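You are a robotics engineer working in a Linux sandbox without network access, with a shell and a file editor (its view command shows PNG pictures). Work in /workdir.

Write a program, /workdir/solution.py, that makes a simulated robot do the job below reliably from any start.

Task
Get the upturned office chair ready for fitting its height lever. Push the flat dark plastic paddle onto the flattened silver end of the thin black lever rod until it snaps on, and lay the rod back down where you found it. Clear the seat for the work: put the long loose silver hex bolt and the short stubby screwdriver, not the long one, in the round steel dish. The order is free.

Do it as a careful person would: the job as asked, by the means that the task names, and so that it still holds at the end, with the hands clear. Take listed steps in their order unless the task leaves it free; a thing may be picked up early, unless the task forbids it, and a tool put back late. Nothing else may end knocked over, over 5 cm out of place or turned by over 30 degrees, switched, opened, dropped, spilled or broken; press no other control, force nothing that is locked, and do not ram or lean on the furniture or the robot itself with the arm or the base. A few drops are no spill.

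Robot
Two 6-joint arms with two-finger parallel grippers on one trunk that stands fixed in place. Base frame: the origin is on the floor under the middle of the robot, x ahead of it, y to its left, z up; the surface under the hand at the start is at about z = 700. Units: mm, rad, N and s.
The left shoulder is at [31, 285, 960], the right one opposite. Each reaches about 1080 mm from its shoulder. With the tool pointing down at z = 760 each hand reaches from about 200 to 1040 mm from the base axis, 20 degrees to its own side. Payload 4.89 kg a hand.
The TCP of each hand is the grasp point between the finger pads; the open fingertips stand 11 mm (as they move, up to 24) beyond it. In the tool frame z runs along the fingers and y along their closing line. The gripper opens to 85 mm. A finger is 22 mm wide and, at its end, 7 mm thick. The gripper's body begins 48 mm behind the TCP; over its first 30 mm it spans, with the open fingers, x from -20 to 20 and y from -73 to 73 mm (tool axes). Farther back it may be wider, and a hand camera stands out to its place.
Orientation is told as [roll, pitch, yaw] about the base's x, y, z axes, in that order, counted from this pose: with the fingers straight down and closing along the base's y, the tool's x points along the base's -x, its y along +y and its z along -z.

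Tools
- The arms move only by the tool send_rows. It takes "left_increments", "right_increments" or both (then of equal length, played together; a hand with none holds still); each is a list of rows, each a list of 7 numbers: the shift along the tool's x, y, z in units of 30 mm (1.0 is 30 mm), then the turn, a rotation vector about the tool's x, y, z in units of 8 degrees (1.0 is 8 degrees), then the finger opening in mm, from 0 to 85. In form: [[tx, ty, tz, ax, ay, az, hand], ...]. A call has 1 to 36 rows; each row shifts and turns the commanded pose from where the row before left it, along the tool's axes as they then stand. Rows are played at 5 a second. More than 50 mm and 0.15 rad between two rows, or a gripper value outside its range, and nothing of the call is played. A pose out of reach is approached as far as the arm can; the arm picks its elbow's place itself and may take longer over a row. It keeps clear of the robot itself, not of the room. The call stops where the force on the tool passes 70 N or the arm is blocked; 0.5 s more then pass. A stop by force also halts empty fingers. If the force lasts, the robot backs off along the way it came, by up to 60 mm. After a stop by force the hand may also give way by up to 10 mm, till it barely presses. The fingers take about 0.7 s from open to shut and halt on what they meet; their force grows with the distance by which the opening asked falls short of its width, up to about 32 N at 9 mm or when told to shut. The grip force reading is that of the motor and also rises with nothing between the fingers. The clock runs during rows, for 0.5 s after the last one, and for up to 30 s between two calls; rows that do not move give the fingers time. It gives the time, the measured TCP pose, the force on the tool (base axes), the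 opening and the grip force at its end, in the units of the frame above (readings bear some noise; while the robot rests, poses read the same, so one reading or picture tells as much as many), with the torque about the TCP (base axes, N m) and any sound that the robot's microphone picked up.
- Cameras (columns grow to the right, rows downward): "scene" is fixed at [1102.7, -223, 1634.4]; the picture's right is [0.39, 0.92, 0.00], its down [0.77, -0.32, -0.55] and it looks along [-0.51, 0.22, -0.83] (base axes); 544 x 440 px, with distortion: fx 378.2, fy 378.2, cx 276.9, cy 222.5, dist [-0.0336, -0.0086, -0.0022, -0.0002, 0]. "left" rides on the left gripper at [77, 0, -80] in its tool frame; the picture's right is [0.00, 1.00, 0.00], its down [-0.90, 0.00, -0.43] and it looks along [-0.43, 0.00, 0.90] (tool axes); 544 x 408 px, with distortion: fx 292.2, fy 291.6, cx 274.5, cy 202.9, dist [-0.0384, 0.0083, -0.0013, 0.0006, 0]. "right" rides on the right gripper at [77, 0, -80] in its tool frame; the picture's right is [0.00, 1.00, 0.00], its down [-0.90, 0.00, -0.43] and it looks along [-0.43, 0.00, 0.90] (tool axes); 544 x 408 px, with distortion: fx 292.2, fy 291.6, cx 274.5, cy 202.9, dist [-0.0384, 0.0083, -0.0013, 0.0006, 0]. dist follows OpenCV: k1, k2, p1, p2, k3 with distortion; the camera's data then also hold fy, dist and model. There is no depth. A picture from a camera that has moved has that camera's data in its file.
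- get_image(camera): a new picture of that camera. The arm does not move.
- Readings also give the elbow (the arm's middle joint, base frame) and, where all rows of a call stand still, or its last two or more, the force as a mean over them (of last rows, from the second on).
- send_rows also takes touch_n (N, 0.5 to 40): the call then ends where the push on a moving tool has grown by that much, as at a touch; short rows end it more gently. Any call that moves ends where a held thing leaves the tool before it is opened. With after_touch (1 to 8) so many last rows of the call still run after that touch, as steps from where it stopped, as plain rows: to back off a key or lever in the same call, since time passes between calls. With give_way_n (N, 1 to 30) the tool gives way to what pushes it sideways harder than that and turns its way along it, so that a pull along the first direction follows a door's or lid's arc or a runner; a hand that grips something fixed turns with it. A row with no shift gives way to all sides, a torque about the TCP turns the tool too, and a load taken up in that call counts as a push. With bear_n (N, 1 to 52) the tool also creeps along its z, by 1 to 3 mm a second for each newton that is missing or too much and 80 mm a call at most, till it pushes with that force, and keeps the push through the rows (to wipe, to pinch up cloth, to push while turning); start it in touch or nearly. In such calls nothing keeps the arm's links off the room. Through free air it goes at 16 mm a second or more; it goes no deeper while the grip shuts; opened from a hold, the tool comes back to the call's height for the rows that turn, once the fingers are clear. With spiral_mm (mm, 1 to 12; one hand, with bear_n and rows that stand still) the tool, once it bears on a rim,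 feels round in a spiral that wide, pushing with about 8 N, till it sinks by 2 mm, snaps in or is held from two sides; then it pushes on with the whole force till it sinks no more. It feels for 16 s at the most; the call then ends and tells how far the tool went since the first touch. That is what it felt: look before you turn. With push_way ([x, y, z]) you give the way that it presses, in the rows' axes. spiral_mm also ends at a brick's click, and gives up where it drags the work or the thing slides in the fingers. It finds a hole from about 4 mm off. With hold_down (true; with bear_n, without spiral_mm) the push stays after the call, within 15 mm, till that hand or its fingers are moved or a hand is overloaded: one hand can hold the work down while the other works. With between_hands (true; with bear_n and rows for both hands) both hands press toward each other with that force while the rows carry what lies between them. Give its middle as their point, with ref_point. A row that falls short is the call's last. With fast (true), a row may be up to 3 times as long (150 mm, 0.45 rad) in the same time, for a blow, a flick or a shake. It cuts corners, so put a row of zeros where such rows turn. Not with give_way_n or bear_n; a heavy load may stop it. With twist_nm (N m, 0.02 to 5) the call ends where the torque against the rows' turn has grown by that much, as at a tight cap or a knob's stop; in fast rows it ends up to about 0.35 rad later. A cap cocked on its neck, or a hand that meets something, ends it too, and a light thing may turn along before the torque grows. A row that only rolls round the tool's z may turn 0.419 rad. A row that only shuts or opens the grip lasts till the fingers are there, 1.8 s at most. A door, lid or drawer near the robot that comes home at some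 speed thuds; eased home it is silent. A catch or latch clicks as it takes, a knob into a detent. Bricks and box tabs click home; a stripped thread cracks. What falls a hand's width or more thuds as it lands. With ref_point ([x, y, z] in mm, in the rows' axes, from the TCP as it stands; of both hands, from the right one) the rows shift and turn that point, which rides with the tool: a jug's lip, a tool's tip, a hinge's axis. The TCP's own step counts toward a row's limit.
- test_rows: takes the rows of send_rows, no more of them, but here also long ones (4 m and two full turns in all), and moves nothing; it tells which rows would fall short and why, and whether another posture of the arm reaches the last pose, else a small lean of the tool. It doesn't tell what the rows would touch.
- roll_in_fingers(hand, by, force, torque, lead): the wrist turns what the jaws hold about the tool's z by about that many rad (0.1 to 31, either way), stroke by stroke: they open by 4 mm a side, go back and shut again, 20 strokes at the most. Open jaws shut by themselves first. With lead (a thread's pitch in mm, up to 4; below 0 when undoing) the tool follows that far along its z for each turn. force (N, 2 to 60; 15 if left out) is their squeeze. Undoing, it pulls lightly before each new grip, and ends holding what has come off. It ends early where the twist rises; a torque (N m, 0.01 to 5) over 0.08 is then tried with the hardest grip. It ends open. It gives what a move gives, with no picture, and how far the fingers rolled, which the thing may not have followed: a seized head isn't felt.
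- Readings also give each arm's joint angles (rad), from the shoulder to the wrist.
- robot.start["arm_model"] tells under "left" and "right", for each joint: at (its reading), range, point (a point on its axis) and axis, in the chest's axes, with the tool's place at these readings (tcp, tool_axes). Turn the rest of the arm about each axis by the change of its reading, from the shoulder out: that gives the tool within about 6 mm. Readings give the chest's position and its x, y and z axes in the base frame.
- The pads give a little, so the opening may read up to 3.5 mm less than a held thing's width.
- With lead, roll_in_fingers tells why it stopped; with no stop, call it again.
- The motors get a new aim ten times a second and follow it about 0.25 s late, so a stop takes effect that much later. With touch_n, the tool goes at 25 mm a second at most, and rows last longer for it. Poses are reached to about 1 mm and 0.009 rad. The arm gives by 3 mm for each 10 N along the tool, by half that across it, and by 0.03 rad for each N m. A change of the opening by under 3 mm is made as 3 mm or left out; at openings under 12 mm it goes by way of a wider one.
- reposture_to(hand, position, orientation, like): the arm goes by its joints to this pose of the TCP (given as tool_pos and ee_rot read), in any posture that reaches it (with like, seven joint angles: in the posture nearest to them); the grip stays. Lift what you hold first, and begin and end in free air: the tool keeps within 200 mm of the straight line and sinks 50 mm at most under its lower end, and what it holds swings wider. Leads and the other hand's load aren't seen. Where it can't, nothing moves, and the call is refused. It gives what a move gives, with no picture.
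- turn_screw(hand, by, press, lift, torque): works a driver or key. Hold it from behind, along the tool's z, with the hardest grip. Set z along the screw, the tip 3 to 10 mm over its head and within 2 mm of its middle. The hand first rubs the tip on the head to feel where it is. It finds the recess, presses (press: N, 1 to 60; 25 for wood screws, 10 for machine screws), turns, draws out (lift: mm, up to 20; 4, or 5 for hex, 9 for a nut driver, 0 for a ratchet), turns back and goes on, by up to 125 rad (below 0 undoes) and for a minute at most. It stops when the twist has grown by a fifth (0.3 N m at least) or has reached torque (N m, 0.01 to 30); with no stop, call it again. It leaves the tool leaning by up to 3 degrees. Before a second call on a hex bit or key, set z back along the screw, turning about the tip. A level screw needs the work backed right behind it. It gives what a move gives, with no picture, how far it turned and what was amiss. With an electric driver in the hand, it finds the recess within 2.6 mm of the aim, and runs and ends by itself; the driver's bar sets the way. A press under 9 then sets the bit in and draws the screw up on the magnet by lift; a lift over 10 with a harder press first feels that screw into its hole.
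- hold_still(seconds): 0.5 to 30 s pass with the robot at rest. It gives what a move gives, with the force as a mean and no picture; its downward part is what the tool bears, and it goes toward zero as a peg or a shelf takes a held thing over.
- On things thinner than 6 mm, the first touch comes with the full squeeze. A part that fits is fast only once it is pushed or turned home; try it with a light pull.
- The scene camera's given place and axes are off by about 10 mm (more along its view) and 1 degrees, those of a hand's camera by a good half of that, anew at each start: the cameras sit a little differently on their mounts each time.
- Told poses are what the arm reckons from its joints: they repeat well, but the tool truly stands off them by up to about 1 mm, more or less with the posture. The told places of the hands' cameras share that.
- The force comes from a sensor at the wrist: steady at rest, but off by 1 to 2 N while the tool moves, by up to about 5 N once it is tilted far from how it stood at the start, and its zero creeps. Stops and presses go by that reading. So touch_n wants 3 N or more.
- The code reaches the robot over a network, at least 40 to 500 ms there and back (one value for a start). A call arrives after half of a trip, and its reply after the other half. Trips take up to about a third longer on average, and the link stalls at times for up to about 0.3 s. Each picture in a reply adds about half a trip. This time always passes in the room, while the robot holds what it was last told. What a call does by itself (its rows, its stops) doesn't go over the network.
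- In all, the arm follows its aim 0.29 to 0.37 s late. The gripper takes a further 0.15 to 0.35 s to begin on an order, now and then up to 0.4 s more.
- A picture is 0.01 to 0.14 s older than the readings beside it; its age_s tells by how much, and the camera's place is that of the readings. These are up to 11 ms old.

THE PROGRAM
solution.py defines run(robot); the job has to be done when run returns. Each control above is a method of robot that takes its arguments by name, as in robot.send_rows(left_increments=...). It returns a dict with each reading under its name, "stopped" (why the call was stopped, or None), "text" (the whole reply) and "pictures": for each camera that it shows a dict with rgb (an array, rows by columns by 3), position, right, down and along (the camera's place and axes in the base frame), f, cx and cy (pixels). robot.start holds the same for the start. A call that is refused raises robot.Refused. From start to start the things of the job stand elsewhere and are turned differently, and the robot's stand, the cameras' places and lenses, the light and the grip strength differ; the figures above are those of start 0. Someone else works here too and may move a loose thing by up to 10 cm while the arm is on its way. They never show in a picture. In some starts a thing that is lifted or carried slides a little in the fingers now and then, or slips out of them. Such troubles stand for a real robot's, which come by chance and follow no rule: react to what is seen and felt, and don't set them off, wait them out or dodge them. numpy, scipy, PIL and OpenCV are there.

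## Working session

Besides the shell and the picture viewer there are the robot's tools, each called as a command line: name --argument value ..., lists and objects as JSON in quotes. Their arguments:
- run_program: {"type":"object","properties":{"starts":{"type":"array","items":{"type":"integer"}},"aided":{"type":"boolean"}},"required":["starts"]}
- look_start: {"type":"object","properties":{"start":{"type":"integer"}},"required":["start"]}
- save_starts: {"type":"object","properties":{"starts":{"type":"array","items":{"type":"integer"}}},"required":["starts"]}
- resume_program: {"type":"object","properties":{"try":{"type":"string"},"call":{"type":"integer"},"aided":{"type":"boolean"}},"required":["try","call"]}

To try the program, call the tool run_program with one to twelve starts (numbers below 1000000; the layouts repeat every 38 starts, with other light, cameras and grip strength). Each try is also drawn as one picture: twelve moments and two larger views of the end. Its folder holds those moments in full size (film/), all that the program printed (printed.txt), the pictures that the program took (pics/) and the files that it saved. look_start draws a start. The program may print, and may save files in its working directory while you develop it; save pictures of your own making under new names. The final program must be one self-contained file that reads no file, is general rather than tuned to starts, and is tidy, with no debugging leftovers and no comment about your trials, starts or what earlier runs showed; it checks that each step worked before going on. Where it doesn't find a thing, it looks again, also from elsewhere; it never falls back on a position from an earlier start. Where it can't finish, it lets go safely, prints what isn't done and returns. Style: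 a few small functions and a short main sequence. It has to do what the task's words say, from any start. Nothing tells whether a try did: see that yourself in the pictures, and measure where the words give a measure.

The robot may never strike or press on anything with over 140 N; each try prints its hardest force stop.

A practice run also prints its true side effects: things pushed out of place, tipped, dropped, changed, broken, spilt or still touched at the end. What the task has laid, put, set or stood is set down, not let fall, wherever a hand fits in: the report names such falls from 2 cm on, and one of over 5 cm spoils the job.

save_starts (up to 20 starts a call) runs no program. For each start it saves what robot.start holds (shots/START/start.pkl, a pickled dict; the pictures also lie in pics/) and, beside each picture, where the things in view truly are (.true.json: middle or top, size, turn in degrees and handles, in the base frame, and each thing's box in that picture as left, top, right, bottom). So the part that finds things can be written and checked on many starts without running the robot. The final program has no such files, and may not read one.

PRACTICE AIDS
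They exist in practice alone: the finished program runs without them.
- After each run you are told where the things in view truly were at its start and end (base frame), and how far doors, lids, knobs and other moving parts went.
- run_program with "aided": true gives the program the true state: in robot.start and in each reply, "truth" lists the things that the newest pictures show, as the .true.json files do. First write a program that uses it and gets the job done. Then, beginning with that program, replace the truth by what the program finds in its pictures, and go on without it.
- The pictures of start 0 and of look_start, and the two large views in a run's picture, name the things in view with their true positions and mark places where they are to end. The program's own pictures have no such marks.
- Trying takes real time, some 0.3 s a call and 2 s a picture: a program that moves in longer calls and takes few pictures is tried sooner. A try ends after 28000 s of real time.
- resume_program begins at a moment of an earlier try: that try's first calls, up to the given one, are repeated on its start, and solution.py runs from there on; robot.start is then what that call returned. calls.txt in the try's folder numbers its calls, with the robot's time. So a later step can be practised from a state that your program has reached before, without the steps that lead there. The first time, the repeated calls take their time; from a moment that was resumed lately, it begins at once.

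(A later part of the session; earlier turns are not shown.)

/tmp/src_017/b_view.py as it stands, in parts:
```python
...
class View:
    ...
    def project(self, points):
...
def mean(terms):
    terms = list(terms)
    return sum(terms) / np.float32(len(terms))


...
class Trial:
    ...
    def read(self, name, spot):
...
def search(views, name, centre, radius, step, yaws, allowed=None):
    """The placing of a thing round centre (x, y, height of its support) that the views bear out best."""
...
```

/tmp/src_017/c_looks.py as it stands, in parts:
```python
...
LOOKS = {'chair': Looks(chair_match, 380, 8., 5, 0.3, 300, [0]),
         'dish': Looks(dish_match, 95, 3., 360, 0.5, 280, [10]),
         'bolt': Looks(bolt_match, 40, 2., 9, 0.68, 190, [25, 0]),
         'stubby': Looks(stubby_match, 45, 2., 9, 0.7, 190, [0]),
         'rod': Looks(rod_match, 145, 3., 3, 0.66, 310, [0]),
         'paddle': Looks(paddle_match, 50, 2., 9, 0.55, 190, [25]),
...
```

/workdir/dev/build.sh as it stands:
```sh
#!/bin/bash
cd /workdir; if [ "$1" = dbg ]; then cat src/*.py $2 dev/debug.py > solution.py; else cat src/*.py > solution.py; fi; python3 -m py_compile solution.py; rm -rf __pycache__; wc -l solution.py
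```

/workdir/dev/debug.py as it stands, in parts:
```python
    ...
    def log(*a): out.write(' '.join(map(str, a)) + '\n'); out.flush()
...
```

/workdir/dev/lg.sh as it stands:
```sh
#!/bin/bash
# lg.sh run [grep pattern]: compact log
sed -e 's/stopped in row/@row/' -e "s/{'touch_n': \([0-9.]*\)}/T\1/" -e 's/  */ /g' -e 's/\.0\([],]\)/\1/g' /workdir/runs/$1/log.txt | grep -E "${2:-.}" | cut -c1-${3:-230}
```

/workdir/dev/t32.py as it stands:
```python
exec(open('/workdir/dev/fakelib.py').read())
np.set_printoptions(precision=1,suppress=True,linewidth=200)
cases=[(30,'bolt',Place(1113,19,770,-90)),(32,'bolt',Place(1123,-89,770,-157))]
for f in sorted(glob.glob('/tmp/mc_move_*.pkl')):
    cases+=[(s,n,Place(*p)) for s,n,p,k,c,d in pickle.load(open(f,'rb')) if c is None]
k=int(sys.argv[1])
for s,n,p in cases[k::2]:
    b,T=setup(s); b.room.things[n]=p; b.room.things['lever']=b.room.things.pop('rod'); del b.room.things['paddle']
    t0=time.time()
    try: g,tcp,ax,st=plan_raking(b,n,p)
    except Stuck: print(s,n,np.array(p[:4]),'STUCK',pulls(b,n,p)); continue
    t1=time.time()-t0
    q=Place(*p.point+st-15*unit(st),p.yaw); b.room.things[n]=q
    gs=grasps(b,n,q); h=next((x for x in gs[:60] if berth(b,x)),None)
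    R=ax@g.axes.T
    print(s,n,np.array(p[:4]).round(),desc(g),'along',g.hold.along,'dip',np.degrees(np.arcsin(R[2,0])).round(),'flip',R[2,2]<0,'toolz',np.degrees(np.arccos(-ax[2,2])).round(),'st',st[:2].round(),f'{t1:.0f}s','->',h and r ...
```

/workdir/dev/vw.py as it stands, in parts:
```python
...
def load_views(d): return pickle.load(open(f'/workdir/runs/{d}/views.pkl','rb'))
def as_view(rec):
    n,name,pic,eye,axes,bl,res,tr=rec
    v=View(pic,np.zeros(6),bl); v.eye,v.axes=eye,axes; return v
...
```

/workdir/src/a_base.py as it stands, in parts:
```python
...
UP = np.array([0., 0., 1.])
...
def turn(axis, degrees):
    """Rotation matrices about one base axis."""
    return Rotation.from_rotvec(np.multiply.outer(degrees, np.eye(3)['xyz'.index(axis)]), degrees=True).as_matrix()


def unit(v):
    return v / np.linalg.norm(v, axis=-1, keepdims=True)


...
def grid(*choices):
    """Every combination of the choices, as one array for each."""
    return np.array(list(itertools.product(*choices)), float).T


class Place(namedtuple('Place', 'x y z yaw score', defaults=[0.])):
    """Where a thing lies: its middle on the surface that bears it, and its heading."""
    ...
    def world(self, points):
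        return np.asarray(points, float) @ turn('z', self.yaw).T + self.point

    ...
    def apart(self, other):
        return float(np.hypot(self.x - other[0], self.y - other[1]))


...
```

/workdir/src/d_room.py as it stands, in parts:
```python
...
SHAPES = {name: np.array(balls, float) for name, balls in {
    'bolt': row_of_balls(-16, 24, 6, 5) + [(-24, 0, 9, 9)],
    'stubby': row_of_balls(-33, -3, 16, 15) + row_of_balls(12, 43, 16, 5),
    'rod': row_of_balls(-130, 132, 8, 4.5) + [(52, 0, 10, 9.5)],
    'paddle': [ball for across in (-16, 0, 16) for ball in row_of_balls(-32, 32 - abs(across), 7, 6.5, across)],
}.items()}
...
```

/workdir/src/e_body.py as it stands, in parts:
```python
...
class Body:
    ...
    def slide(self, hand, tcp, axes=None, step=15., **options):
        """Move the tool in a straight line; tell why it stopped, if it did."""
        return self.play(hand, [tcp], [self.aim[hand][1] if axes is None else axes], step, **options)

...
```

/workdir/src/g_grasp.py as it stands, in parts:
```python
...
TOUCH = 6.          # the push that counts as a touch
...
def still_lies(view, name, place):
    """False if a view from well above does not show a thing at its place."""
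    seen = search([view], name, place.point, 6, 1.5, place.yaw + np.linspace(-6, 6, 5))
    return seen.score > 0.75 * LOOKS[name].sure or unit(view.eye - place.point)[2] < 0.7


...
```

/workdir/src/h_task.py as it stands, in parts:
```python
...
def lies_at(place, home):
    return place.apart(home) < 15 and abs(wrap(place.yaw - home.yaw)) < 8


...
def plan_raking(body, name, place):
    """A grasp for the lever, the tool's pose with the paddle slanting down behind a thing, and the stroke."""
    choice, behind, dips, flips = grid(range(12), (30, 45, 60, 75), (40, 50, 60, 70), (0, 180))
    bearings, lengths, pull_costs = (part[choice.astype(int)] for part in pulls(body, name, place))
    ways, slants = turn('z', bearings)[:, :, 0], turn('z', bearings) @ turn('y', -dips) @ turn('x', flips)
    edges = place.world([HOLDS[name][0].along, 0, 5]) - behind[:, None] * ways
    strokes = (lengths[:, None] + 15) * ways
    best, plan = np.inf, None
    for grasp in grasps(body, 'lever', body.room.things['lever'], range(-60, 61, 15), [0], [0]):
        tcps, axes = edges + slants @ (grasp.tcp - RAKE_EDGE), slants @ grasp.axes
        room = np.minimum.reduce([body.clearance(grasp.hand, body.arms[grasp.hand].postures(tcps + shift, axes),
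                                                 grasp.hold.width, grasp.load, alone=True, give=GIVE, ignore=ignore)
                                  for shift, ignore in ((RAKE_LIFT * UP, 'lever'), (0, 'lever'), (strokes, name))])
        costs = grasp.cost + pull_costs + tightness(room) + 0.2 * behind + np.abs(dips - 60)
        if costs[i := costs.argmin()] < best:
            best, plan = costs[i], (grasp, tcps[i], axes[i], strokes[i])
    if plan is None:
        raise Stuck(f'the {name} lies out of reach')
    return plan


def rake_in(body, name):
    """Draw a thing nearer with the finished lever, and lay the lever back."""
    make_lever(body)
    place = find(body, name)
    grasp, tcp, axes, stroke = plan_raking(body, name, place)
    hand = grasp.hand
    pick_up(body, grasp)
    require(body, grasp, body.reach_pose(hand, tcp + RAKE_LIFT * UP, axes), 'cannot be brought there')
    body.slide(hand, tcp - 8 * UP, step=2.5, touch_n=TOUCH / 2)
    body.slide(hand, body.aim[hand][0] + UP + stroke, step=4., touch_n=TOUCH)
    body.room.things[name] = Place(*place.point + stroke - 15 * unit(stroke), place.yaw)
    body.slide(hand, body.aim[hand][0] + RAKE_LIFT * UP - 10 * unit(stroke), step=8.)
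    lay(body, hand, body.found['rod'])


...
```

View /workdir/runs/023_start106/film.png

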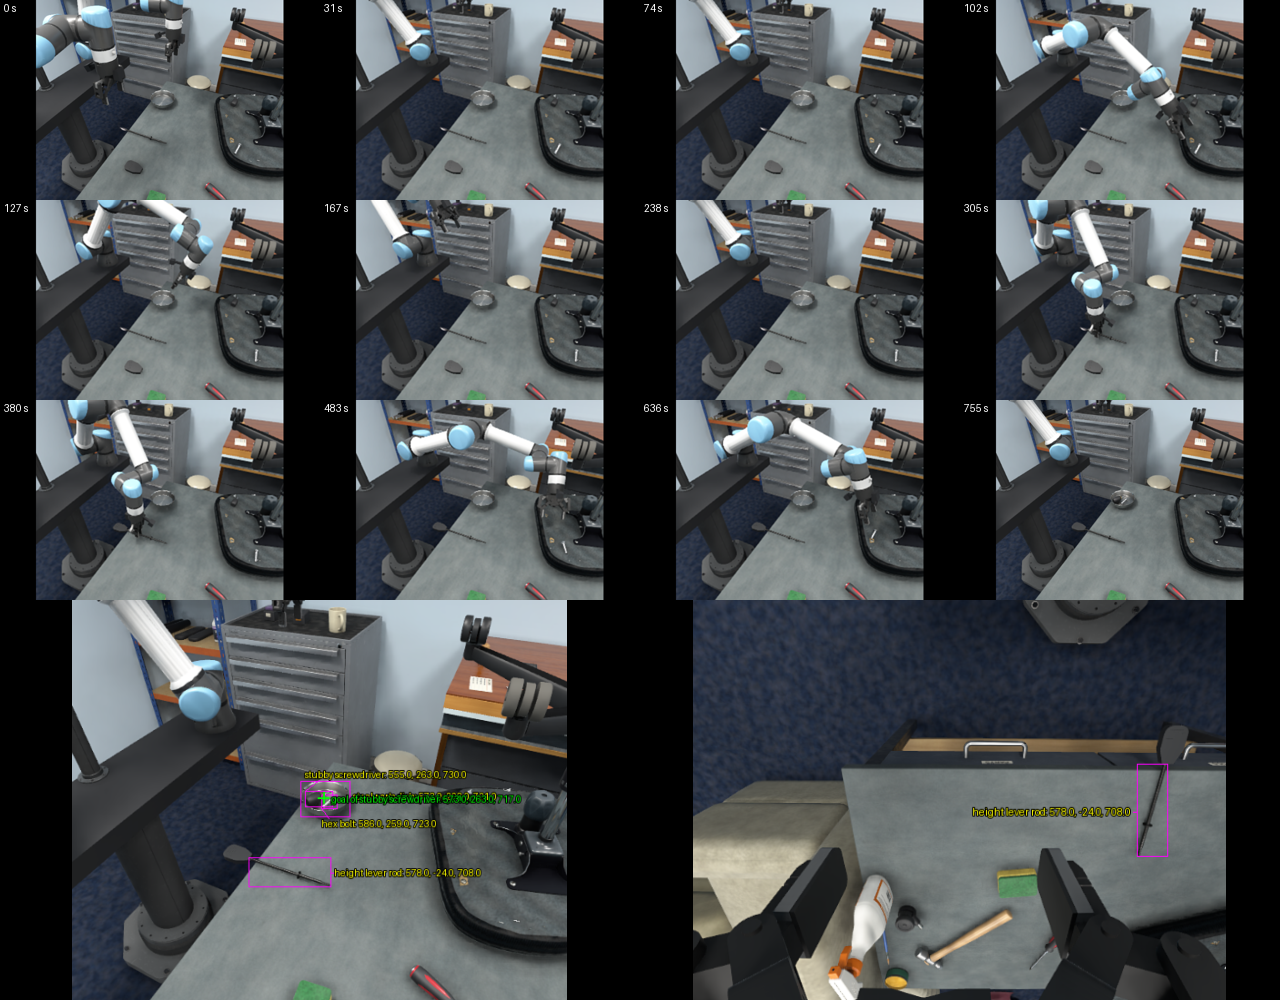

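```bash
cd /workdir; python3 - <<'E'
p='src/h_task.py'; s=open(p).read()
s=s.replace("choice, behind, dips, flips = grid(range(12), (30, 45, 60, 75), (40, 50, 60, 70), (0, 180))","choice, behind, dips = grid(range(12), (25, 35, 50, 65), (50, 60, 70, 80))")
s=s.replace("turn('y', -dips) @ turn('x', flips)","turn('y', -dips) @ turn('x', 180)")
s=s.replace("0.2 * behind + np.abs(dips - 60)","0.2 * behind + 2 * (80 - dips)")
s=s.replace("body.slide(hand, body.aim[hand][0] + UP + stroke, step=4., touch_n=TOUCH)","body.slide(hand, body.aim[hand][0] + 3.5 * UP)\n    body.slide(hand, body.aim[hand][0] + stroke, step=4., touch_n=TOUCH)")
s=s.replace("body.slide(hand, tcp - 8 * UP, step=2.5, touch_n=TOUCH / 2)","body.slide(hand, tcp - 6 * UP, step=1.5, touch_n=TOUCH / 2)")
open(p,'w').write(s)
E
dev/build.sh dbg; (python3 dev/t32.py 1 > /tmp/t32b.txt 2>&1 &); python3 dev/t32.py 0 | cut -c1-150; sleep 5; cut -c1-150 /tmp/t32b.txt
```

```text
1492 solution.py
30 bolt [1113   19  770  -90] lever:l tilt30 roll0 camz0.50 sk0 hd0 hv90 c51 along 85 dip 70.0 flip True toolz 80.0 st [-126.   72.] 5s -> 41
18 bolt [1075.3  178.2  770.    73.8] STUCK (array([-180., -165.,  165., -165., -150.,  165.,  150., -180.,  150., -135.,  165., -150.]), array([ 70.,
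18 stubby [1091.   -9.  770.  -82.] lever:l tilt45 roll0 camz0.71 sk0 hd0 hv45 c34 along -20 dip 60.0 flip True toolz 75.0 st [-126.   72.] 5s -> 19
18 stubby [1086.   25.  770.  -76.] lever:l tilt30 roll0 camz0.50 sk0 hd0 hv90 c33 along 24 dip 70.0 flip True toolz 80.0 st [-126.   72.] 5s -> 27
18 stubby [1096.   -4.  770.  -70.] lever:l tilt30 roll0 camz0.50 sk0 hd0 hv45 c57 along 85 dip 70.0 flip True toolz 80.0 st [-126.   72.] 5s -> 15
26 bolt [1112.  -45.  770. -101.] lever:r tilt45 roll0 camz0.71 sk0 hd0 hv90 c36 along 24 dip 60.0 flip True toolz 75.0 st [-145.   -0.] 5s -> 30
26 bolt [1065.  -74.  770.  -97.] lever:r tilt30 roll0 camz0.50 sk0 hd0 hv90 c19 along -20 dip 80.0 flip True toolz 70.0 st [-115.   -0.] 5s -> 27
30 bolt [1087.   45.  770. -111.] lever:l tilt30 roll0 camz0.50 sk0 hd0 hv90 c20 along -20 dip 80.0 flip True toolz 70.0 st [-100.   57.] 5s -> 53
30 bolt [1066.   82.  770. -109.] lever:l tilt30 roll0 camz0.50 sk0 hd0 hv90 c20 along -20 dip 80.0 flip True toolz 70.0 st [-81.  81.] 5s -> 48
32 bolt [1127.  -46.  770. -153.] lever:r tilt45 roll0 camz0.71 sk0 hd0 hv90 c35 along 24 dip 60.0 flip True toolz 75.0 st [-111.  -30.] 5s -> 24
32 bolt [1142.  -99.  770. -150.] lever:r tilt45 roll0 camz0.71 sk0 hd0 hv45 c60 along 85 dip 60.0 flip True toolz 75.0 st [-115.   -0.] 4s -> 24
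32 bolt [1119.  -53.  770. -163.] lever:r tilt30 roll0 camz0.50 sk0 hd0 hv90 c49 along 85 dip 70.0 flip True toolz 80.0 st [-82. -22.] 4s -> 27
32 bolt [1141. -108.  770. -160.] lever:r tilt30 roll0 camz0.50 sk0 hd0 hv90 c49 along 85 dip 60.0 flip True toolz 90.0 st [-85.  -0.] 4s -> 27
5 stubby [1108.   64.  770.  -93.] lever:r tilt45 roll0 camz0.71 sk0 hd0 hv90 c55 along 85 dip 60.0 flip True toolz 75.0 st [-140.  -38.] 5s -> 51
5 stubby [1109.   50.  770. -107.] lever:r tilt45 roll0 camz0.71 sk0 hd0 hv90 c55 along 85 dip 60.0 flip True toolz 75.0 st [-140.  -38.] 5s -> 36
23 stubby [1070.   42.  770.   82.] lever:l tilt30 roll0 camz0.50 sk0 hd0 hv90 c30 along 24 dip 80.0 flip True toolz 70.0 st [-100.   57.] 5s -> 51
25 stubby [1105.   18.  770.  -68.] lever:r tilt45 roll0 camz0.71 sk0 hd0 hv90 c35 along 24 dip 60.0 flip True toolz 75.0 st [-74. -42.] 5s -> 76
27 bolt [1128.   56.  770.  -73.] lever:r tilt45 roll0 camz0.71 sk0 hd0 hv45 c60 along 85 dip 60.0 flip True toolz 75.0 st [-140.  -38.] 3s -> 35
27 bolt [1124.   58.  770.  -70.] lever:r tilt45 roll0 camz0.71 sk0 hd0 hv45 c60 along 85 dip 60.0 flip True toolz 75.0 st [-140.  -38.] 3s -> 30
27 bolt [1109.   54.  770.  -61.] lever:l tilt30 roll0 camz0.50 sk0 hd0 hv90 c50 along 85 dip 70.0 flip True toolz 80.0 st [-145.   -0.] 3s -> 24
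32 bolt [1123  -89  770 -157] lever:r tilt30 roll0 camz0.50 sk0 hd0 hv90 c49 along 85 dip 70.0 flip True toolz 80.0 st [-82. -22.] 5s -> 24
18 bolt [1074.  125.  770.   75.] lever:l tilt15 roll0 camz0.26 sk0 hd0 hv90 c18 along -20 dip 80.0 flip True toolz 85.0 st [-82.  22.] 4s -> 53
18 stubby [1081.    9.  770.  -78.] lever:l tilt30 roll0 camz0.50 sk0 hd0 hv90 c33 along 24 dip 70.0 flip True toolz 80.0 st [-126.   72.] 4s -> 15
18 stubby [1078.8   48.4  770.   -81.7] STUCK (array([ 165., -165., -180., -150., -135., -165., -120., -150., -135., -180., -105., -120.]), array([100
26 bolt [1108.  -33.  770. -110.] lever:r tilt30 roll0 camz0.50 sk0 hd0 hv90 c50 along 85 dip 70.0 flip True toolz 80.0 st [-140.  -38.] 5s -> 26
26 bolt [1086.  -48.  770.  -99.] lever:r tilt45 roll0 camz0.71 sk0 hd0 hv90 c27 along -20 dip 70.0 flip True toolz 65.0 st [-145.   -0.] 5s -> 26
30 bolt [1065.   91.  770.  -98.] lever:l tilt30 roll0 camz0.50 sk0 hd0 hv90 c20 along -20 dip 80.0 flip True toolz 70.0 st [-81.  81.] 5s -> 46
30 bolt [1089.   13.  770. -101.] lever:l tilt45 roll0 camz0.71 sk0 hd0 hv90 c27 along -20 dip 70.0 flip True toolz 65.0 st [-100.   57.] 4s -> 53
30 bolt [1099.   43.  770. -111.] lever:l tilt30 roll0 camz0.50 sk0 hd0 hv90 c20 along -20 dip 70.0 flip True toolz 80.0 st [-126.   72.] 5s -> 53
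32 bolt [1114.  -70.  770. -162.] lever:r tilt30 roll0 camz0.50 sk0 hd0 hv90 c49 along 85 dip 70.0 flip True toolz 80.0 st [-82. -22.] 4s -> 24
32 bolt [1131.  -85.  770. -156.] lever:r tilt30 roll0 camz0.50 sk0 hd0 hv90 c49 along 85 dip 60.0 flip True toolz 90.0 st [-115.   -0.] 4s -> 21
32 bolt [1120.  -47.  770. -156.] lever:r tilt45 roll0 camz0.71 sk0 hd0 hv45 c60 along 85 dip 60.0 flip True toolz 75.0 st [-115.   -0.] 5s -> 21
5 stubby [1120.   62.  770.  -95.] lever:r tilt45 roll0 camz0.71 sk0 hd0 hv90 c55 along 85 dip 60.0 flip True toolz 75.0 st [-74. -42.] 5s -> None
5 stubby [1079.   58.  770. -102.] lever:r tilt45 roll0 camz0.71 sk0 hd0 hv90 c35 along 24 dip 60.0 flip True toolz 75.0 st [-140.  -38.] 5s -> 25
15 bolt [1044.1   37.3  770.  -109.4] STUCK (array([ 135.,  150.,  120., -105., -165., -180., -180., -180., -150., -150., -150., -150.]), array([130.,
25 stubby [1099.   15.  770.  -83.] lever:r tilt30 roll0 camz0.50 sk0 hd0 hv90 c49 along 85 dip 70.0 flip True toolz 80.0 st [-140.  -38.] 5s -> 41
25 stubby [1082.8   22.7  770.   -65.4] STUCK (array([-150., -150., -135., -180., -165., -180., -180., -180., -165., -165., -165., -150.]), array([100
27 bolt [1118.   28.  770.  -65.] lever:l tilt30 roll0 camz0.50 sk0 hd0 hv90 c50 along 85 dip 70.0 flip True toolz 80.0 st [-140.   38.] 3s -> 24
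27 bolt [1087.   51.  770.  -62.] lever:l tilt15 roll0 camz0.26 sk0 hd0 hv90 c44 along 85 dip 70.0 flip True toolz 95.0 st [-140.   38.] 3s -> 24
```

resume_program --try "021_start108" --call 43 --aided true

```text
start 108: the program ran to its end; ended at 589 s after 226 calls; force stops 0; side effects: none; picture: runs/024_start108/film.png
truly, at the start (base frame, mm): height lever rod middle [586.0, -124.0, 708.0], turned -90.0 degrees; hex bolt middle [1054.0, -107.0, 779.0], turned -155.0 degrees; steel parts dish middle [747.0, 58.0, 721.0], turned -92.0 degrees; stubby screwdriver middle [975.0, 153.0, 786.0], turned -160.0 degrees; castor middle [893.0, 190.0, 1229.0], turned -90.0 degrees; third castor wheel middle [893.0, 187.0, 1245.0], turned to -0.0 degrees (shut 0.0, open 360.0); lever paddle middle [641.0, -300.0, 707.0], turned -90.0 degrees; sponge middle [795.0, -410.0, 716.0]; parts drawer middle [667.0, -470.0, 591.0], slid to 0.0 (shut 0.0, open 330.0)
truly, at the end (base frame, mm): height lever rod middle [579.0, -123.0, 708.0], turned -90.0 degrees; hex bolt middle [766.0, 54.0, 723.0], turned -137.0 degrees; steel parts dish middle [747.0, 58.0, 721.0], turned -92.0 degrees; stubby screwdriver middle [728.0, 62.0, 730.0], turned -105.0 degrees
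truly, parts that move: third castor wheel turns from 0 (shut) to 360 (open) degrees: -0 at the start, -0 to -0 on the way, -0 at the end; parts drawer slides from 0 (shut) to 330 (open) mm: 0 at the start, 0 to 0 on the way, 0 at the end; tool drawer slides from 0 (shut) to 330 (open) mm: 0 at the start, 0 to 0 on the way, 0 at the end; worn castor wheel turns from 0 (shut) to 360 (open) degrees: -0 at the start, -0 to -0 on the way, -0 at the end; tilt tension knob turns from 0 (shut) to 2160 (open) degrees: 720 at the start, 720 to 720 on the way, 720 at the end; gas lift socket turns from 0 (shut) to 12 (open) degrees: -0 at the start, -0 to -0 on the way, -0 at the end; gas lift column slides from 0 (shut) to 100 (open) mm: 69.2 at the start, 69.2 to 69.4 on the way, 69.4 at the end; lever keeper screw turns from 0 (shut) to 1080 (open) degrees: 0 at the start, 0 to 0 on the way, 0 at the end
```

resume_program --try "021_start106" --call 62 --aided true

```text
start 106: the program ran to its end; ended at 773 s after 254 calls; force stops 0; side effects: none; picture: runs/025_start106/film.png
truly, at the start (base frame, mm): height lever rod middle [586.0, -24.0, 708.0], turned -90.0 degrees; hex bolt middle [1035.0, 25.0, 779.0], turned -104.0 degrees; steel parts dish middle [573.0, 263.0, 721.0], turned 149.0 degrees; stubby screwdriver middle [984.0, 352.0, 786.0], turned 77.0 degrees; lever paddle middle [641.0, -200.0, 707.0], turned -90.0 degrees; castor middle [893.0, 290.0, 1229.0], turned -90.0 degrees; third castor wheel middle [893.0, 287.0, 1245.0], turned to -0.0 degrees (shut 0.0, open 360.0); sponge middle [795.0, -310.0, 716.0]; tool drawer middle [667.0, 164.0, 591.0], slid to 0.0 (shut 0.0, open 330.0)
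truly, at the end (base frame, mm): height lever rod middle [578.0, -24.0, 708.0], turned -90.0 degrees; hex bolt middle [589.0, 258.0, 723.0], turned -76.0 degrees; steel parts dish middle [573.0, 263.0, 721.0], turned 149.0 degrees; stubby screwdriver middle [560.0, 268.0, 730.0], turned 75.0 degrees
truly, parts that move: third castor wheel turns from 0 (shut) to 360 (open) degrees: -0 at the start, -0 to -0 on the way, -0 at the end; tool drawer slides from 0 (shut) to 330 (open) mm: 0 at the start, 0 to 0 on the way, 0 at the end; raised staple slides from 0 (shut) to 4 (open) mm: 0 at the start, 0 to 0 on the way, 0 at the end; lever keeper screw turns from 0 (shut) to 1080 (open) degrees: 0 at the start, 0 to 0 on the way, 0 at the end; keeper tab washer turns from 0 (shut) to 180 (open) degrees: -0 at the start, -0 to -0 on the way, -0 at the end; gas lift socket turns from 0 (shut) to 12 (open) degrees: -0 at the start, -0 to -0 on the way, -0 at the end; tilt tension knob turns from 0 (shut) to 2160 (open) degrees: 720 at the start, 720 to 720 on the way, 720 at the end; gas lift column slides from 0 (shut) to 100 (open) mm: 69.4 at the start, 69.4 to 69.4 on the way, 69.4 at the end
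```

```bash
cd /workdir; for r in 024_start108 025_start106; do dev/lg.sh $r '.' 150 | sed -n '/RAKE/,/PICK stubby/p' | grep -E "RAKE|PICK|PRINT|T3|T6|inhand|sight (bolt|lever) r130|TOUCH"; echo; done
```

```text
#93 RAKE bolt (1123.9,-88,770 y-153.4 s0.85) right 85 [1075.5 -101.1 1009.1] [-82.1 -22. 0. ]
#93 PICK lever right tilt30 roll0 sk0 (85, 11.5, 8, 30, 0, 35.0) hv90 c53
PRINT Trouble: the lever has moved.
 #103 sight bolt r130 (1123.9,-88.6,770 y-157.0 s0.87) true [1123, -89, 779] y-157.0 tilt0
 #105 sight lever r130 (587.3,-125.3,700 y0.3 s0.92) true [588, -125, 708] y-90.0 tilt92
 #109 sight bolt r130 (1123.2,-88.6,770 y-158.0 s0.89) true [1123, -89, 779] y-157.0 tilt0
#109 RAKE bolt (1123.2,-88.6,770 y-158.0 s0.89) right 85 [1074.8 -101.7 1009.1] [-82.1 -22. 0. ]
#109 PICK lever right tilt30 roll0 sk0 (85, 11.5, 8, 30, 0, 45.35744245027181) hv90 c62
PRINT Trouble: the lever has moved.
 #118 sight bolt r130 (1123.9,-88.4,770 y-157.7 s0.88) true [1123, -89, 779] y-157.0 tilt0
 #120 sight lever r130 (587.1,-125.1,700 y0.3 s0.93) true [588, -125, 708] y-90.0 tilt92
 #124 sight bolt r130 (1123.5,-88.8,770 y-157.5 s0.88) true [1123, -89, 779] y-157.0 tilt0
#124 RAKE bolt (1123.5,-88.8,770 y-157.5 s0.88) right 24 [1063.3 -89.2 939. ] [-85. -0. 0.]
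#124 PICK lever right tilt45 roll0 sk0 (24, 9, 8, 30, 0, 16.566489993870995) hv90 c40
 #132 t411 right 35r T3.0 [1063.6 -89.7 939.1] F [-0.4 -0.4 0.9] gap 8.2 41.7 @row 34 (right hand): TOUCH
 #134 t417 right 22r T6.0 [979.8 -89.5 942.7] F [ 0.4 -0.6 -0.3] gap 8.2 41.4 
 inhand lever [-5.6 0.4 -0.5] dyaw 0.4 tilt 93
 #138 t427 right 2r T6.0 [ 616.4 -123.4 742.3] F [-2.4 -1.7 -0.9] gap 8.2 41.9 
 #139 t431 right 15r T4.0 [ 616.4 -123.4 727. ] F [-1.4 -0.9 0.6] gap 8.2 41.3 @row 13 (right hand): TOUCH
PRINT Trouble: the bolt lay where no hand could take it.
 #150 sight bolt r130 (1069.7,-96,770 y-141.8 s0.89) true [1069, -97, 779] y-141.0 tilt0
#150 PICK bolt right tilt45 roll0 sk0 (1, 6.7, 10, 28, 0, 0.0) hv90 c27
PRINT Trouble: the right hand did not arrive: @row 7 (right hand): the held thing left the tool; the commanded pose is now the measured one.
 #168 sight bolt r130 (990,-62.2,770 y-133.8 s0.87) true [991, -62, 778] y-137.0 tilt2
#168 PICK bolt right tilt25 roll0 sk0 (1, 6.7, 10, 28, 0, 0.0) hv90 c18
 inhand bolt [-1.4 -0.4 -1.6] dyaw -1.0 tilt 6
 #179 t502 right 6r T6.0 [761.7 48.8 756.3] F [-0.3 -0.6 -0.1] gap 9.8 41.4 
 #180 t505 right 15r T4.0 [761.8 49.2 744.5] F [-1.1 -1.7 -1.2] gap 9.8 41.8 @row 12 (right hand): TOUCH
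 #188 sight bolt r130 (766.2,54.3,714 y-136.9 s0.84) true [766, 54, 723] y-137.0 tilt0
#193 PICK stubby left tilt30 roll0 sk0 (-20, 15, 32, 52, 0, 0.0) hv90 c12

#110 RAKE bolt (1113.4,18.8,770 y-89.7 s0.93) left 85 [1057.9 49.9 1009.1] [-125.6 72.5 0. ]
#110 PICK lever left tilt30 roll0 sk0 (85, 11.5, 8, 30, 0, 35.0) hv90 c54
PRINT Trouble: the lever has moved.
 #120 sight bolt r130 (1113.6,18.7,770 y-89.6 s0.92) true [1112, 19, 779] y-90.0 tilt0
 #122 sight lever r130 (584.2,-23.9,700 y-0.2 s0.91) true [585, -24, 708] y-90.0 tilt92
 #126 sight bolt r130 (1113.6,18.9,770 y-89.5 s0.93) true [1112, 19, 779] y-90.0 tilt0
#126 RAKE bolt (1113.6,18.9,770 y-89.5 s0.93) left 85 [1058.1 50. 1009.1] [-125.6 72.5 0. ]
#126 PICK lever left tilt30 roll0 sk0 (85, 11.5, 8, 30, 0, 39.03093946146343) hv90 c58
PRINT Trouble: the lever has moved.
 #136 sight bolt r130 (1113.6,18.7,770 y-89.8 s0.93) true [1112, 19, 779] y-90.0 tilt0
 #138 sight lever r130 (584.3,-23.5,700 y-0.3 s0.91) true [585, -24, 708] y-90.0 tilt92
 #142 sight bolt r130 (1113.8,18.9,770 y-89.6 s0.93) true [1112, 19, 779] y-90.0 tilt0
#142 RAKE bolt (1113.8,18.9,770 y-89.6 s0.93) left 85 [1058.2 50. 1009.1] [-125.6 72.5 0. ]
#142 PICK lever left tilt30 roll0 sk0 (85, 11.5, 8, 30, 0, 57.910252058187524) hv90 c77
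 #151 t554 left 35r T3.0 [1060.7 49.3 1003.8] F [-3.1 -0.4 1.6] gap 8.1 24.8 
 #153 t563 left 36r T6.0 [ 937.6 120.6 1006.5] F [-2.1 -0.8 1.3] gap 8.1 24.6 
 #154 t564 left 1r T6.0 [ 933.7 122.5 1006.5] F [-2.2 -0.6 1.2] gap 8.1 24.9 
 inhand lever [-5.3 0.3 -3. ] dyaw 1.1 tilt 95
 #158 t576 left 2r T6.0 [672.1 -24.7 742. ] F [ 0. -0.2 -0.7] gap 8.1 24.2 
 #159 t579 left 15r T4.0 [670.9 -24.6 727.8] F [0.4 0.8 1.3] gap 8.1 24.9 @row 13 (left hand): TOUCH
PRINT Trouble: the bolt lay where no hand could take it.
 #170 sight bolt r130 (1030.6,51.1,770 y-106.4 s0.87) true [1030, 51, 779] y-108.0 tilt0
 #174 sight bolt r130 (1031.7,53,770 y-106.1 s0.86) true [1030, 51, 779] y-108.0 tilt0
#174 PICK bolt left tilt35 roll0 sk0 (0, 6, 58, 76, 90, 30.0) hv90 c57
PRINT Trouble: the left hand did not arrive: @row 16 (left hand): the held thing left the tool; the commanded pose is now the measured one.
 #192 sight bolt r130 (799.5,157.7,700 y-104.4 s0.78) true [797, 158, 709] y-104.0 tilt0
 #196 sight bolt r130 (798.4,158,700 y-101.7 s0.81) true [797, 158, 709] y-104.0 tilt0
#196 PICK bolt left tilt0 roll0 sk0 (1, 6.7, 10, 28, 0, 0.0) hv90 c2
 inhand bolt [ 0.6 -1.2 0.3] dyaw -1.0 tilt 2
 #207 t682 left 6r T6.0 [589.5 257.7 753.7] F [0. 0. 0.8] gap 9.6 24.0 
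 #208 t685 left 15r T4.0 [589.6 257.7 739.7] F [ 0.3 -0.5 1.1] gap 9.6 25.0 @row 12 (left hand): TOUCH
 #216 sight bolt r130 (589.8,258.1,714 y-74.1 s0.88) true [589, 258, 723] y-76.0 tilt0
#220 PICK stubby left tilt10 roll10 sk0 (-20, 15, 32, 52, 0, 0.0) hv45 c21
```

```bash
cd /workdir; cat src/b_view.py; cat dev/vw.py
```

```text
# ---------------------------------------------------------------- pictures

class View:
    """A picture, the camera's true place, and the pixels in which nothing hides the work."""

    def __init__(self, picture, mount=np.zeros(6), blockers=()):
        self.picture, self.blockers = picture, np.reshape(blockers, (-1, 4))
        told = np.array([picture['right'], picture['down'], picture['along']], float)
        self.eye = picture['position'] + mount[:3] @ told
        self.axes = Rotation.from_rotvec(mount[3:6]).as_matrix() @ told
        self.focal = np.array([picture['f'], picture.get('fy', picture['f'])], float)
        self.middle = np.array([picture['cx'], picture['cy']], float)
        self.lens = np.array(picture.get('dist', np.zeros(5)), float)

    def project(self, points):
        seen = (points - self.eye) @ self.axes.T
        x, y = np.moveaxis(np.clip(seen[..., :2] / np.maximum(seen[..., 2:], 1e-3), -2, 2), -1, 0)
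        k1, k2, p1, p2 = self.lens[:4]
        r2 = x * x + y * y
        gain = 1 + k1 * np.minimum(r2, 2) + k2 * np.minimum(r2, 2) ** 2
        bent = [x * gain + 2 * p1 * x * y + p2 * (r2 + 2 * x * x), y * gain + 2 * p2 * x * y + p1 * (r2 + 2 * y * y)]
        return np.stack(bent, -1) * self.focal + self.middle

    def cast(self, pixels, height):
        """Where the pixels' rays meet a level plane."""
        matrix = np.array([[self.focal[0], 0, self.middle[0]], [0, self.focal[1], self.middle[1]], [0, 0, 1]])
        plain = cv2.undistortPoints(np.reshape(pixels, (-1, 1, 2)), matrix, self.lens)[:, 0]
        rays = np.c_[plain, np.ones(len(plain))] @ self.axes
        return self.eye + rays * (height - self.eye[2]) / rays[:, 2:]

    def clear(self):
        """1 at the pixels that no blocker covers."""
        mask = np.ones(self.picture['rgb'].shape[:2], np.float32)
        ring = np.linspace(0, 2 * np.pi, 16, endpoint=False)[:, None]
        for *centre, radius in self.blockers:
            ray = centre - self.eye
            if ray @ self.axes[2] > radius:
                across = unit(np.cross(ray, self.axes[1]))
                outline = centre + radius * (np.cos(ring) * across + np.sin(ring) * unit(np.cross(ray, across)))
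                cv2.fillConvexPoly(mask, np.round(self.project(outline)).astype(np.int32), 0)
        return mask

    def footprint(self, point):
        """The width of a pixel at a point."""
        return np.linalg.norm(self.eye - point) / self.focal[0]

    def from_above(self, centre, cells, step):
        """The picture laid on a level plane (rows along y, columns along x): log colours, NaN where unseen."""
        offsets = np.arange(-cells, cells + 1) * step
        x, y = np.meshgrid(centre[0] + offsets, centre[1] + offsets)
        where = self.project(np.stack([x, y, np.full_like(x, centre[2])], -1)).astype(np.float32)
        softness = max(0.5, 0.4 * step / self.footprint(centre))
        rgb = cv2.GaussianBlur(self.picture['rgb'].astype(np.float32), (0, 0), softness)
        colours = np.log(cv2.remap(rgb, where, None, cv2.INTER_LINEAR) + 6)
        colours[cv2.remap(self.clear, where, None, cv2.INTER_LINEAR) < 0.999] = np.nan
        return colours


def blur(layer, size):
    """A Gaussian blur that leaves out unseen cells."""
    seen = ~np.isnan(layer)
    total = cv2.GaussianBlur(np.where(seen, layer, np.float32(0)), (0, 0), size)
    return np.where(seen, total / (cv2.GaussianBlur(seen.astype(np.float32), (0, 0), size) + 1e-6), layer)


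def mean(terms):
    terms = list(terms)
    return sum(terms) / np.float32(len(terms))


def feature_maps(colours, pixel, step):
    """Lightness, tints, fine detail and edges of a plane on which a pixel covers so many cells.

    Edges are given by the cosine and sine of twice their direction, which fade where there is none.
    """
    red, green, blue = np.moveaxis(colours, -1, 0)
    grain = max(1., pixel)
    maps = {'light': (red + green + blue) / 3, 'green': blur(green - (red + 0.5 * blue) / 1.5, 1.5 * grain),
            'yellow': (red + green) / 2 - blue}
    detail = np.abs(maps['light'] - blur(maps['light'], 1.5 / step))
    maps['detail'] = np.log(blur(detail, 2 / step) + 0.003)
    slopes = [np.gradient(layer * (grain / faint)) for layer, faint in
              ((blur(maps['light'], 0.7 * grain), 0.015), (maps['green'], 0.004))]
    squares = [np.nan_to_num(across + 1j * down) ** 2 for down, across in slopes]
    edges = (sum(squares) / (sum(map(np.abs, squares)) + 1)).astype(np.complex64)
    return {**maps, 'cos': edges.real.copy(), 'sin': edges.imag.copy()}


class Trial:
    """Tries a thing's looks against a view, at one heading and every middle on a grid at once.

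    Spots are (along, across, up) from the thing's middle on the surface that bears it.
    """

    def __init__(self, view, centre, radius, reach, step):
        self.view, self.centre, self.step = view, centre, step
        self.inner, self.margin = int(radius / step), int(reach / step) + 4
        self.yaw, self.planes = 0., {}

    def read(self, name, spot):
        along, across, up = spot
        if up not in self.planes:
            colours = self.view.from_above(self.centre + up * UP, self.inner + self.margin, self.step)
            self.planes[up] = feature_maps(colours, self.view.footprint(self.centre) / self.step, self.step)
        offset = complex(along, across) * np.exp(1j * np.radians(self.yaw)) / self.step
        row, column = round(offset.imag) + self.margin, round(offset.real) + self.margin
        return self.planes[up][name][row:row + 2 * self.inner + 1, column:column + 2 * self.inner + 1]

    def contrast(self, name, full, pairs):
        """From 0 to 1: how fully the first spot of each pair shows more of a feature than all the others."""
        shares = ((self.read(name, more) - functools.reduce(np.maximum, [self.read(name, spot) for spot in less]))
                  / np.float32(full) for more, *less in pairs)
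        return mean(np.tanh(np.fmax(share, 0)) for share in shares)

    def edges(self, *lines):
        """Up to 1: how well edges run along these lines of spots."""
        terms = []
        for a, b in itertools.chain(*map(itertools.pairwise, lines)):
            spot = ((a[0] + b[0]) / 2, (a[1] + b[1]) / 2, a[2])
            twice = 2 * (np.arctan2(b[1] - a[1], b[0] - a[0]) + np.radians(self.yaw + 90))
            terms.append(self.read('cos', spot) * float(np.cos(twice)) + self.read('sin', spot) * float(np.sin(twice)))
        return mean(terms)


def search(views, name, centre, radius, step, yaws, allowed=None):
    """The placing of a thing round centre (x, y, height of its support) that the views bear out best."""
    centre, looks = np.asarray(centre, float), LOOKS[name]
    trials = [Trial(view, centre, radius, looks.reach, step) for view in views]
    offsets = np.arange(-trials[0].inner, trials[0].inner + 1) * step
    x, y = np.meshgrid(centre[0] + offsets, centre[1] + offsets)
    weight = 1 if allowed is None else allowed(np.stack([x, y, np.full_like(x, centre[2])], -1))
    scores = []
    for yaw in yaws:
        for trial in trials:
            trial.yaw = yaw
        scores.append((weight * mean(looks.match(trial) for trial in trials)).astype(np.float32))
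    scores = np.array(scores)
    top = scores.max()
    hills = ndimage.label(scores > top - 0.02, np.ones((3, 3, 3)))[0]
    hill = np.nonzero(hills == hills.flat[scores.argmax()])
    middle = np.average([x[hill[1:]], y[hill[1:]], np.asarray(yaws)[hill[0]]], 1, scores[hill] - top + 0.021)
    return Place(*middle[:2], centre[2], wrap(middle[2]), float(top))


def locate(views, name, centre, radius, allowed=None):
    """Search coarsely at all headings, then finely round the best placing."""
    step, stride = LOOKS[name].step, LOOKS[name].stride
    found = search(views, name, centre, radius, step, np.arange(0, 360, stride), allowed)
    for share, flips in ((1 / 2, (0, 180)), (1 / 5, (0,))):
        yaws = [0] if stride == 360 else np.add.outer(flips, np.linspace(-2, 2, 9) * stride * share).ravel() + found.yaw
        found = search(views, name, found.point, 8 * step * share, step * share, yaws, allowed)
    return found


# ---------------------------------------------------------------- the hand cameras' mounts

def bench_grain(view, centre, cells):
    """The bench top's fine mottle from above at 1 mm a cell, and where it is bare."""
    level = view.from_above(centre, cells, 1.).mean(-1)
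    grain = np.nan_to_num(blur(level, 1.2) - blur(level, 6), nan=1)
    bare = cv2.erode((np.abs(grain) < 0.06).astype(np.uint8), np.ones((9, 9)))
    return grain * bare, bare


def matching_spots(first, second, slack, half=24):
    """Pairs of cells at which two maps of the bench show the same patch."""
    pairs = []
    spots = range(half + slack, len(first[0]) - half - slack, half)
    for row, column in itertools.product(spots, spots):
        patch = np.s_[row - half:row + half + 1, column - half:column + half + 1]
        if min(first[1][patch].mean(), second[1][patch].mean()) < 0.95:
            continue
        wide = half + slack
        fit = cv2.matchTemplate(second[0][row - wide:row + wide + 1, column - wide:column + wide + 1],
                                first[0][patch], cv2.TM_CCOEFF_NORMED)
        _, likeness, _, (u, v) = cv2.minMaxLoc(fit)
        if likeness > 0.35 and 0 < min(u, v) and max(u, v) < 2 * slack:
            fine = [(a - c) / (2 * (a - 2 * b + c) - 1e-9) for a, b, c in (fit[v, u - 1:u + 2], fit[v - 1:v + 2, u])]
            pairs.append([(column, row), (column + u - slack + fine[0], row + v - slack + fine[1])])
    return np.reshape(pairs, (-1, 2, 2))


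def fit_mount(pictures, centre, cells=230):
    """The shift and turn of a hand camera that make its views of the bench agree, and how many spots bear it out."""
    mount, spread = np.zeros(6), np.array([6, 6, 6, 0.012, 0.012, 0.012])
    for slack in (24, 6):
        views = [View(picture, mount) for picture in pictures]
        grains = [bench_grain(view, centre, cells) for view in views]
        ties = []
        for i, j in itertools.combinations(range(len(views)), 2):
            pairs = matching_spots(grains[i], grains[j], slack) + centre[:2] - cells
            if len(pairs):
                points = np.concatenate([pairs, np.full((len(pairs), 2, 1), BENCH)], -1)
                ties.append((i, j, views[i].project(points[:, 0]), views[j].project(points[:, 1])))

        def misfit(mount):
            views = [View(picture, mount) for picture in pictures]
            gaps = [(views[i].cast(a, BENCH) - views[j].cast(b, BENCH))[:, :2].ravel() for i, j, a, b in ties]
            return np.concatenate(gaps + [mount / spread])

        solution = least_squares(misfit, mount, loss='cauchy', f_scale=1., x_scale=spread)
        mount = solution.x
    return mount, int(np.sum(np.abs(solution.fun[:-6]).reshape(-1, 2).max(1, initial=0) < 1))
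"""vw.py run cols scale lognumbers... -> v/m.png with the found place marked"""
exec(open('/workdir/dev/data.py').read())
def load_views(d): return pickle.load(open(f'/workdir/runs/{d}/views.pkl','rb'))
def as_view(rec):
    n,name,pic,eye,axes,bl,res,tr=rec
    v=View(pic,np.zeros(6),bl); v.eye,v.axes=eye,axes; return v
if __name__=='__main__':
    V=load_views(sys.argv[1]); ims=[];labs=[]; seen=set()
    for rec in V:
        if str(rec[0]) in sys.argv[4:] and rec[0] not in seen:
            seen.add(rec[0])
            v=as_view(rec); im=C.gam(v.picture['rgb'],0.75)[...,::-1].copy()
            cs,_=cv2.findContours((v.clear<0.5).astype(np.uint8),cv2.RETR_LIST,cv2.CHAIN_APPROX_SIMPLE); cv2.drawContours(im,cs,-1,(255,0,255),1)
            p=Place(*rec[6]); a,b=v.project(p.world([[0,0,8],[25,0,8]])).astype(int); cv2.circle(im,tuple(a),3,(0,0,255),1); cv2.line(im,tuple(a),tuple(b),(0,0,255),1)
            ims.append(im); labs.append(f'#{rec[0]} {rec[1]} {p.score:.2f}')
    mont(ims,'/workdir/v/m.png',int(sys.argv[2]),float(sys.argv[3]),labs)
```

```bash
cd /workdir; python3 - <<'E'
p='src/b_view.py'; s=open(p).read()
s=s.replace('''    def footprint(self, point):''','''    def shows(self, points):
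        """The share of these points that the picture shows."""
        return cv2.remap(self.clear, self.project(points[None]).astype(np.float32), None, cv2.INTER_NEAREST).mean()

    def footprint(self, point):''')
open(p,'w').write(s)
p='src/g_grasp.py'; s=open(p).read()
s=s.replace('''    return seen.score > 0.75 * LOOKS[name].sure or unit(view.eye - place.point)[2] < 0.7''','''    share = view.shows(place.world(SHAPES[name][:, :3]))
    return seen.score >= 0.75 * share * LOOKS[name].sure or unit(view.eye - place.point)[2] < 0.7''')
open(p,'w').write(s)
p='src/h_task.py'; s=open(p).read()
s=s.replace("place.apart(home) < 15 and","place.apart(home) < 10 and")
open(p,'w').write(s)
E
cat > dev/t33.py <<'E'
import re
__name__='x'; exec(open('/workdir/dev/vw.py').read())
for d in sorted(glob.glob('/workdir/runs/02[1-5]*')):
    run=d.split('/')[-1]; V=load_views(run); out=[]
    for l in open(d+'/log.txt'):
        m=re.search(r'#(\d+) still (\w+) (\w+)',l)
        if m:
            rec=next(r for r in V if r[0]==int(m.group(1))); v=as_view(rec); p=Place(*rec[6]); n=rec[1]
            sc=search([v],n,p.point,6,1.5,p.yaw+np.linspace(-6,6,5)).score; sh=v.shows(p.world(SHAPES[n][:,:3]))
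            q=Place(*p.world([0,50,0]),p.yaw); sc2=search([v],n,q.point,6,1.5,p.yaw+np.linspace(-6,6,5)).score; sh2=v.shows(q.world(SHAPES[n][:,:3]))
            out.append(f'{n[:3]}{m.group(3)[0]} {sh:.1f}:{sc/LOOKS[n].sure/max(sh,.01):.2f}/{sc2/LOOKS[n].sure/max(sh2,.01):.2f}')
    print(run[-3:],*out)
E
python3 dev/t33.py
```

```text
100 bolT 1.0:1.28/0.33 stuT 1.0:1.34/0.11 rodT 0.8:1.29/0.23 padT 1.0:1.31/0.28
101 bolT 1.0:1.06/0.26 stuT 1.0:1.31/0.19 rodT 1.0:1.22/0.15 padT 1.0:1.24/0.23 rodT 1.0:1.22/0.07 padT 1.0:1.24/0.22 rodT 1.0:1.26/0.07 padT 1.0:1.24/0.22 rodT 1.0:1.26/0.10 padT 1.0:1.24/0.30
102 bolT 1.0:1.35/0.18 stuT 1.0:1.31/0.26 rodT 0.9:1.24/0.22 padT 1.0:1.34/0.38
103 bolT 1.0:1.10/0.23 stuT 1.0:1.27/0.14 rodT 0.8:1.31/0.38 padT 1.0:1.34/0.22
104 bolT 1.0:1.18/0.11 stuT 1.0:1.32/0.16 rodT 0.8:1.23/0.15 padT 1.0:1.30/0.29
105 bolT 1.0:1.32/0.08 stuT 0.9:1.49/0.23 rodT 0.9:1.23/0.21 padT 1.0:1.45/0.24 rodT 0.9:1.24/0.07 padT 1.0:1.43/0.25
106 bolT 1.0:1.16/0.14 stuT 1.0:1.34/0.26 rodT 0.8:1.30/0.18 padT 1.0:1.42/0.23 rodT 0.8:1.31/0.07 padT 1.0:1.43/0.28
107 bolT 1.0:1.27/0.33 bolT 1.0:1.24/0.23 stuT 1.0:0.57/0.18 rodT 0.9:1.26/0.15 padT 1.0:1.30/0.25
108 stuT 1.0:1.34/0.08 rodT 0.8:1.32/0.16 padT 1.0:1.28/0.32
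109 bolT 1.0:1.31/0.19 stuT 1.0:1.35/0.28 rodT 0.8:1.25/0.08 padT 1.0:1.26/0.27
110 bolT 1.0:1.27/0.08 stuT 1.0:1.29/0.17 rodT 0.9:1.28/0.16 padT 1.0:1.30/0.28
111 bolT 1.0:1.30/0.20 stuT 1.0:0.76/0.16 rodT 0.8:1.26/0.12 padT 1.0:1.31/0.29
106 bolT 1.0:1.14/0.13 stuT 1.0:1.23/0.26 rodT 0.8:1.32/0.21 padT 1.0:1.42/0.21
108 bolT 1.0:1.38/0.19 stuT 1.0:1.35/0.08 rodT 0.8:1.34/0.15 padT 1.0:1.29/0.32
106 rodT 0.8:1.33/0.19 padT 1.0:1.40/0.22 levT 1.0:1.25/0.38 bolT 1.0:1.27/0.26 levT 1.0:1.26/0.35 bolT 1.0:1.36/0.12 stuT 1.0:0.34/0.23
108 rodT 0.8:1.33/0.20 padT 1.0:1.31/0.30 levF 0.5:1.29/0.06 levF 0.5:1.30/0.06 bolT 1.0:1.31/0.24 bolT 1.0:1.27/0.22 stuT 1.0:1.34/0.06
106 rodT 0.8:1.33/0.19 padT 1.0:1.41/0.21 levF 0.5:1.37/0.07 levF 0.5:1.38/0.07 bolT 1.0:1.31/0.13 bolT 1.0:1.18/0.10 stuT 1.0:1.35/0.26
```

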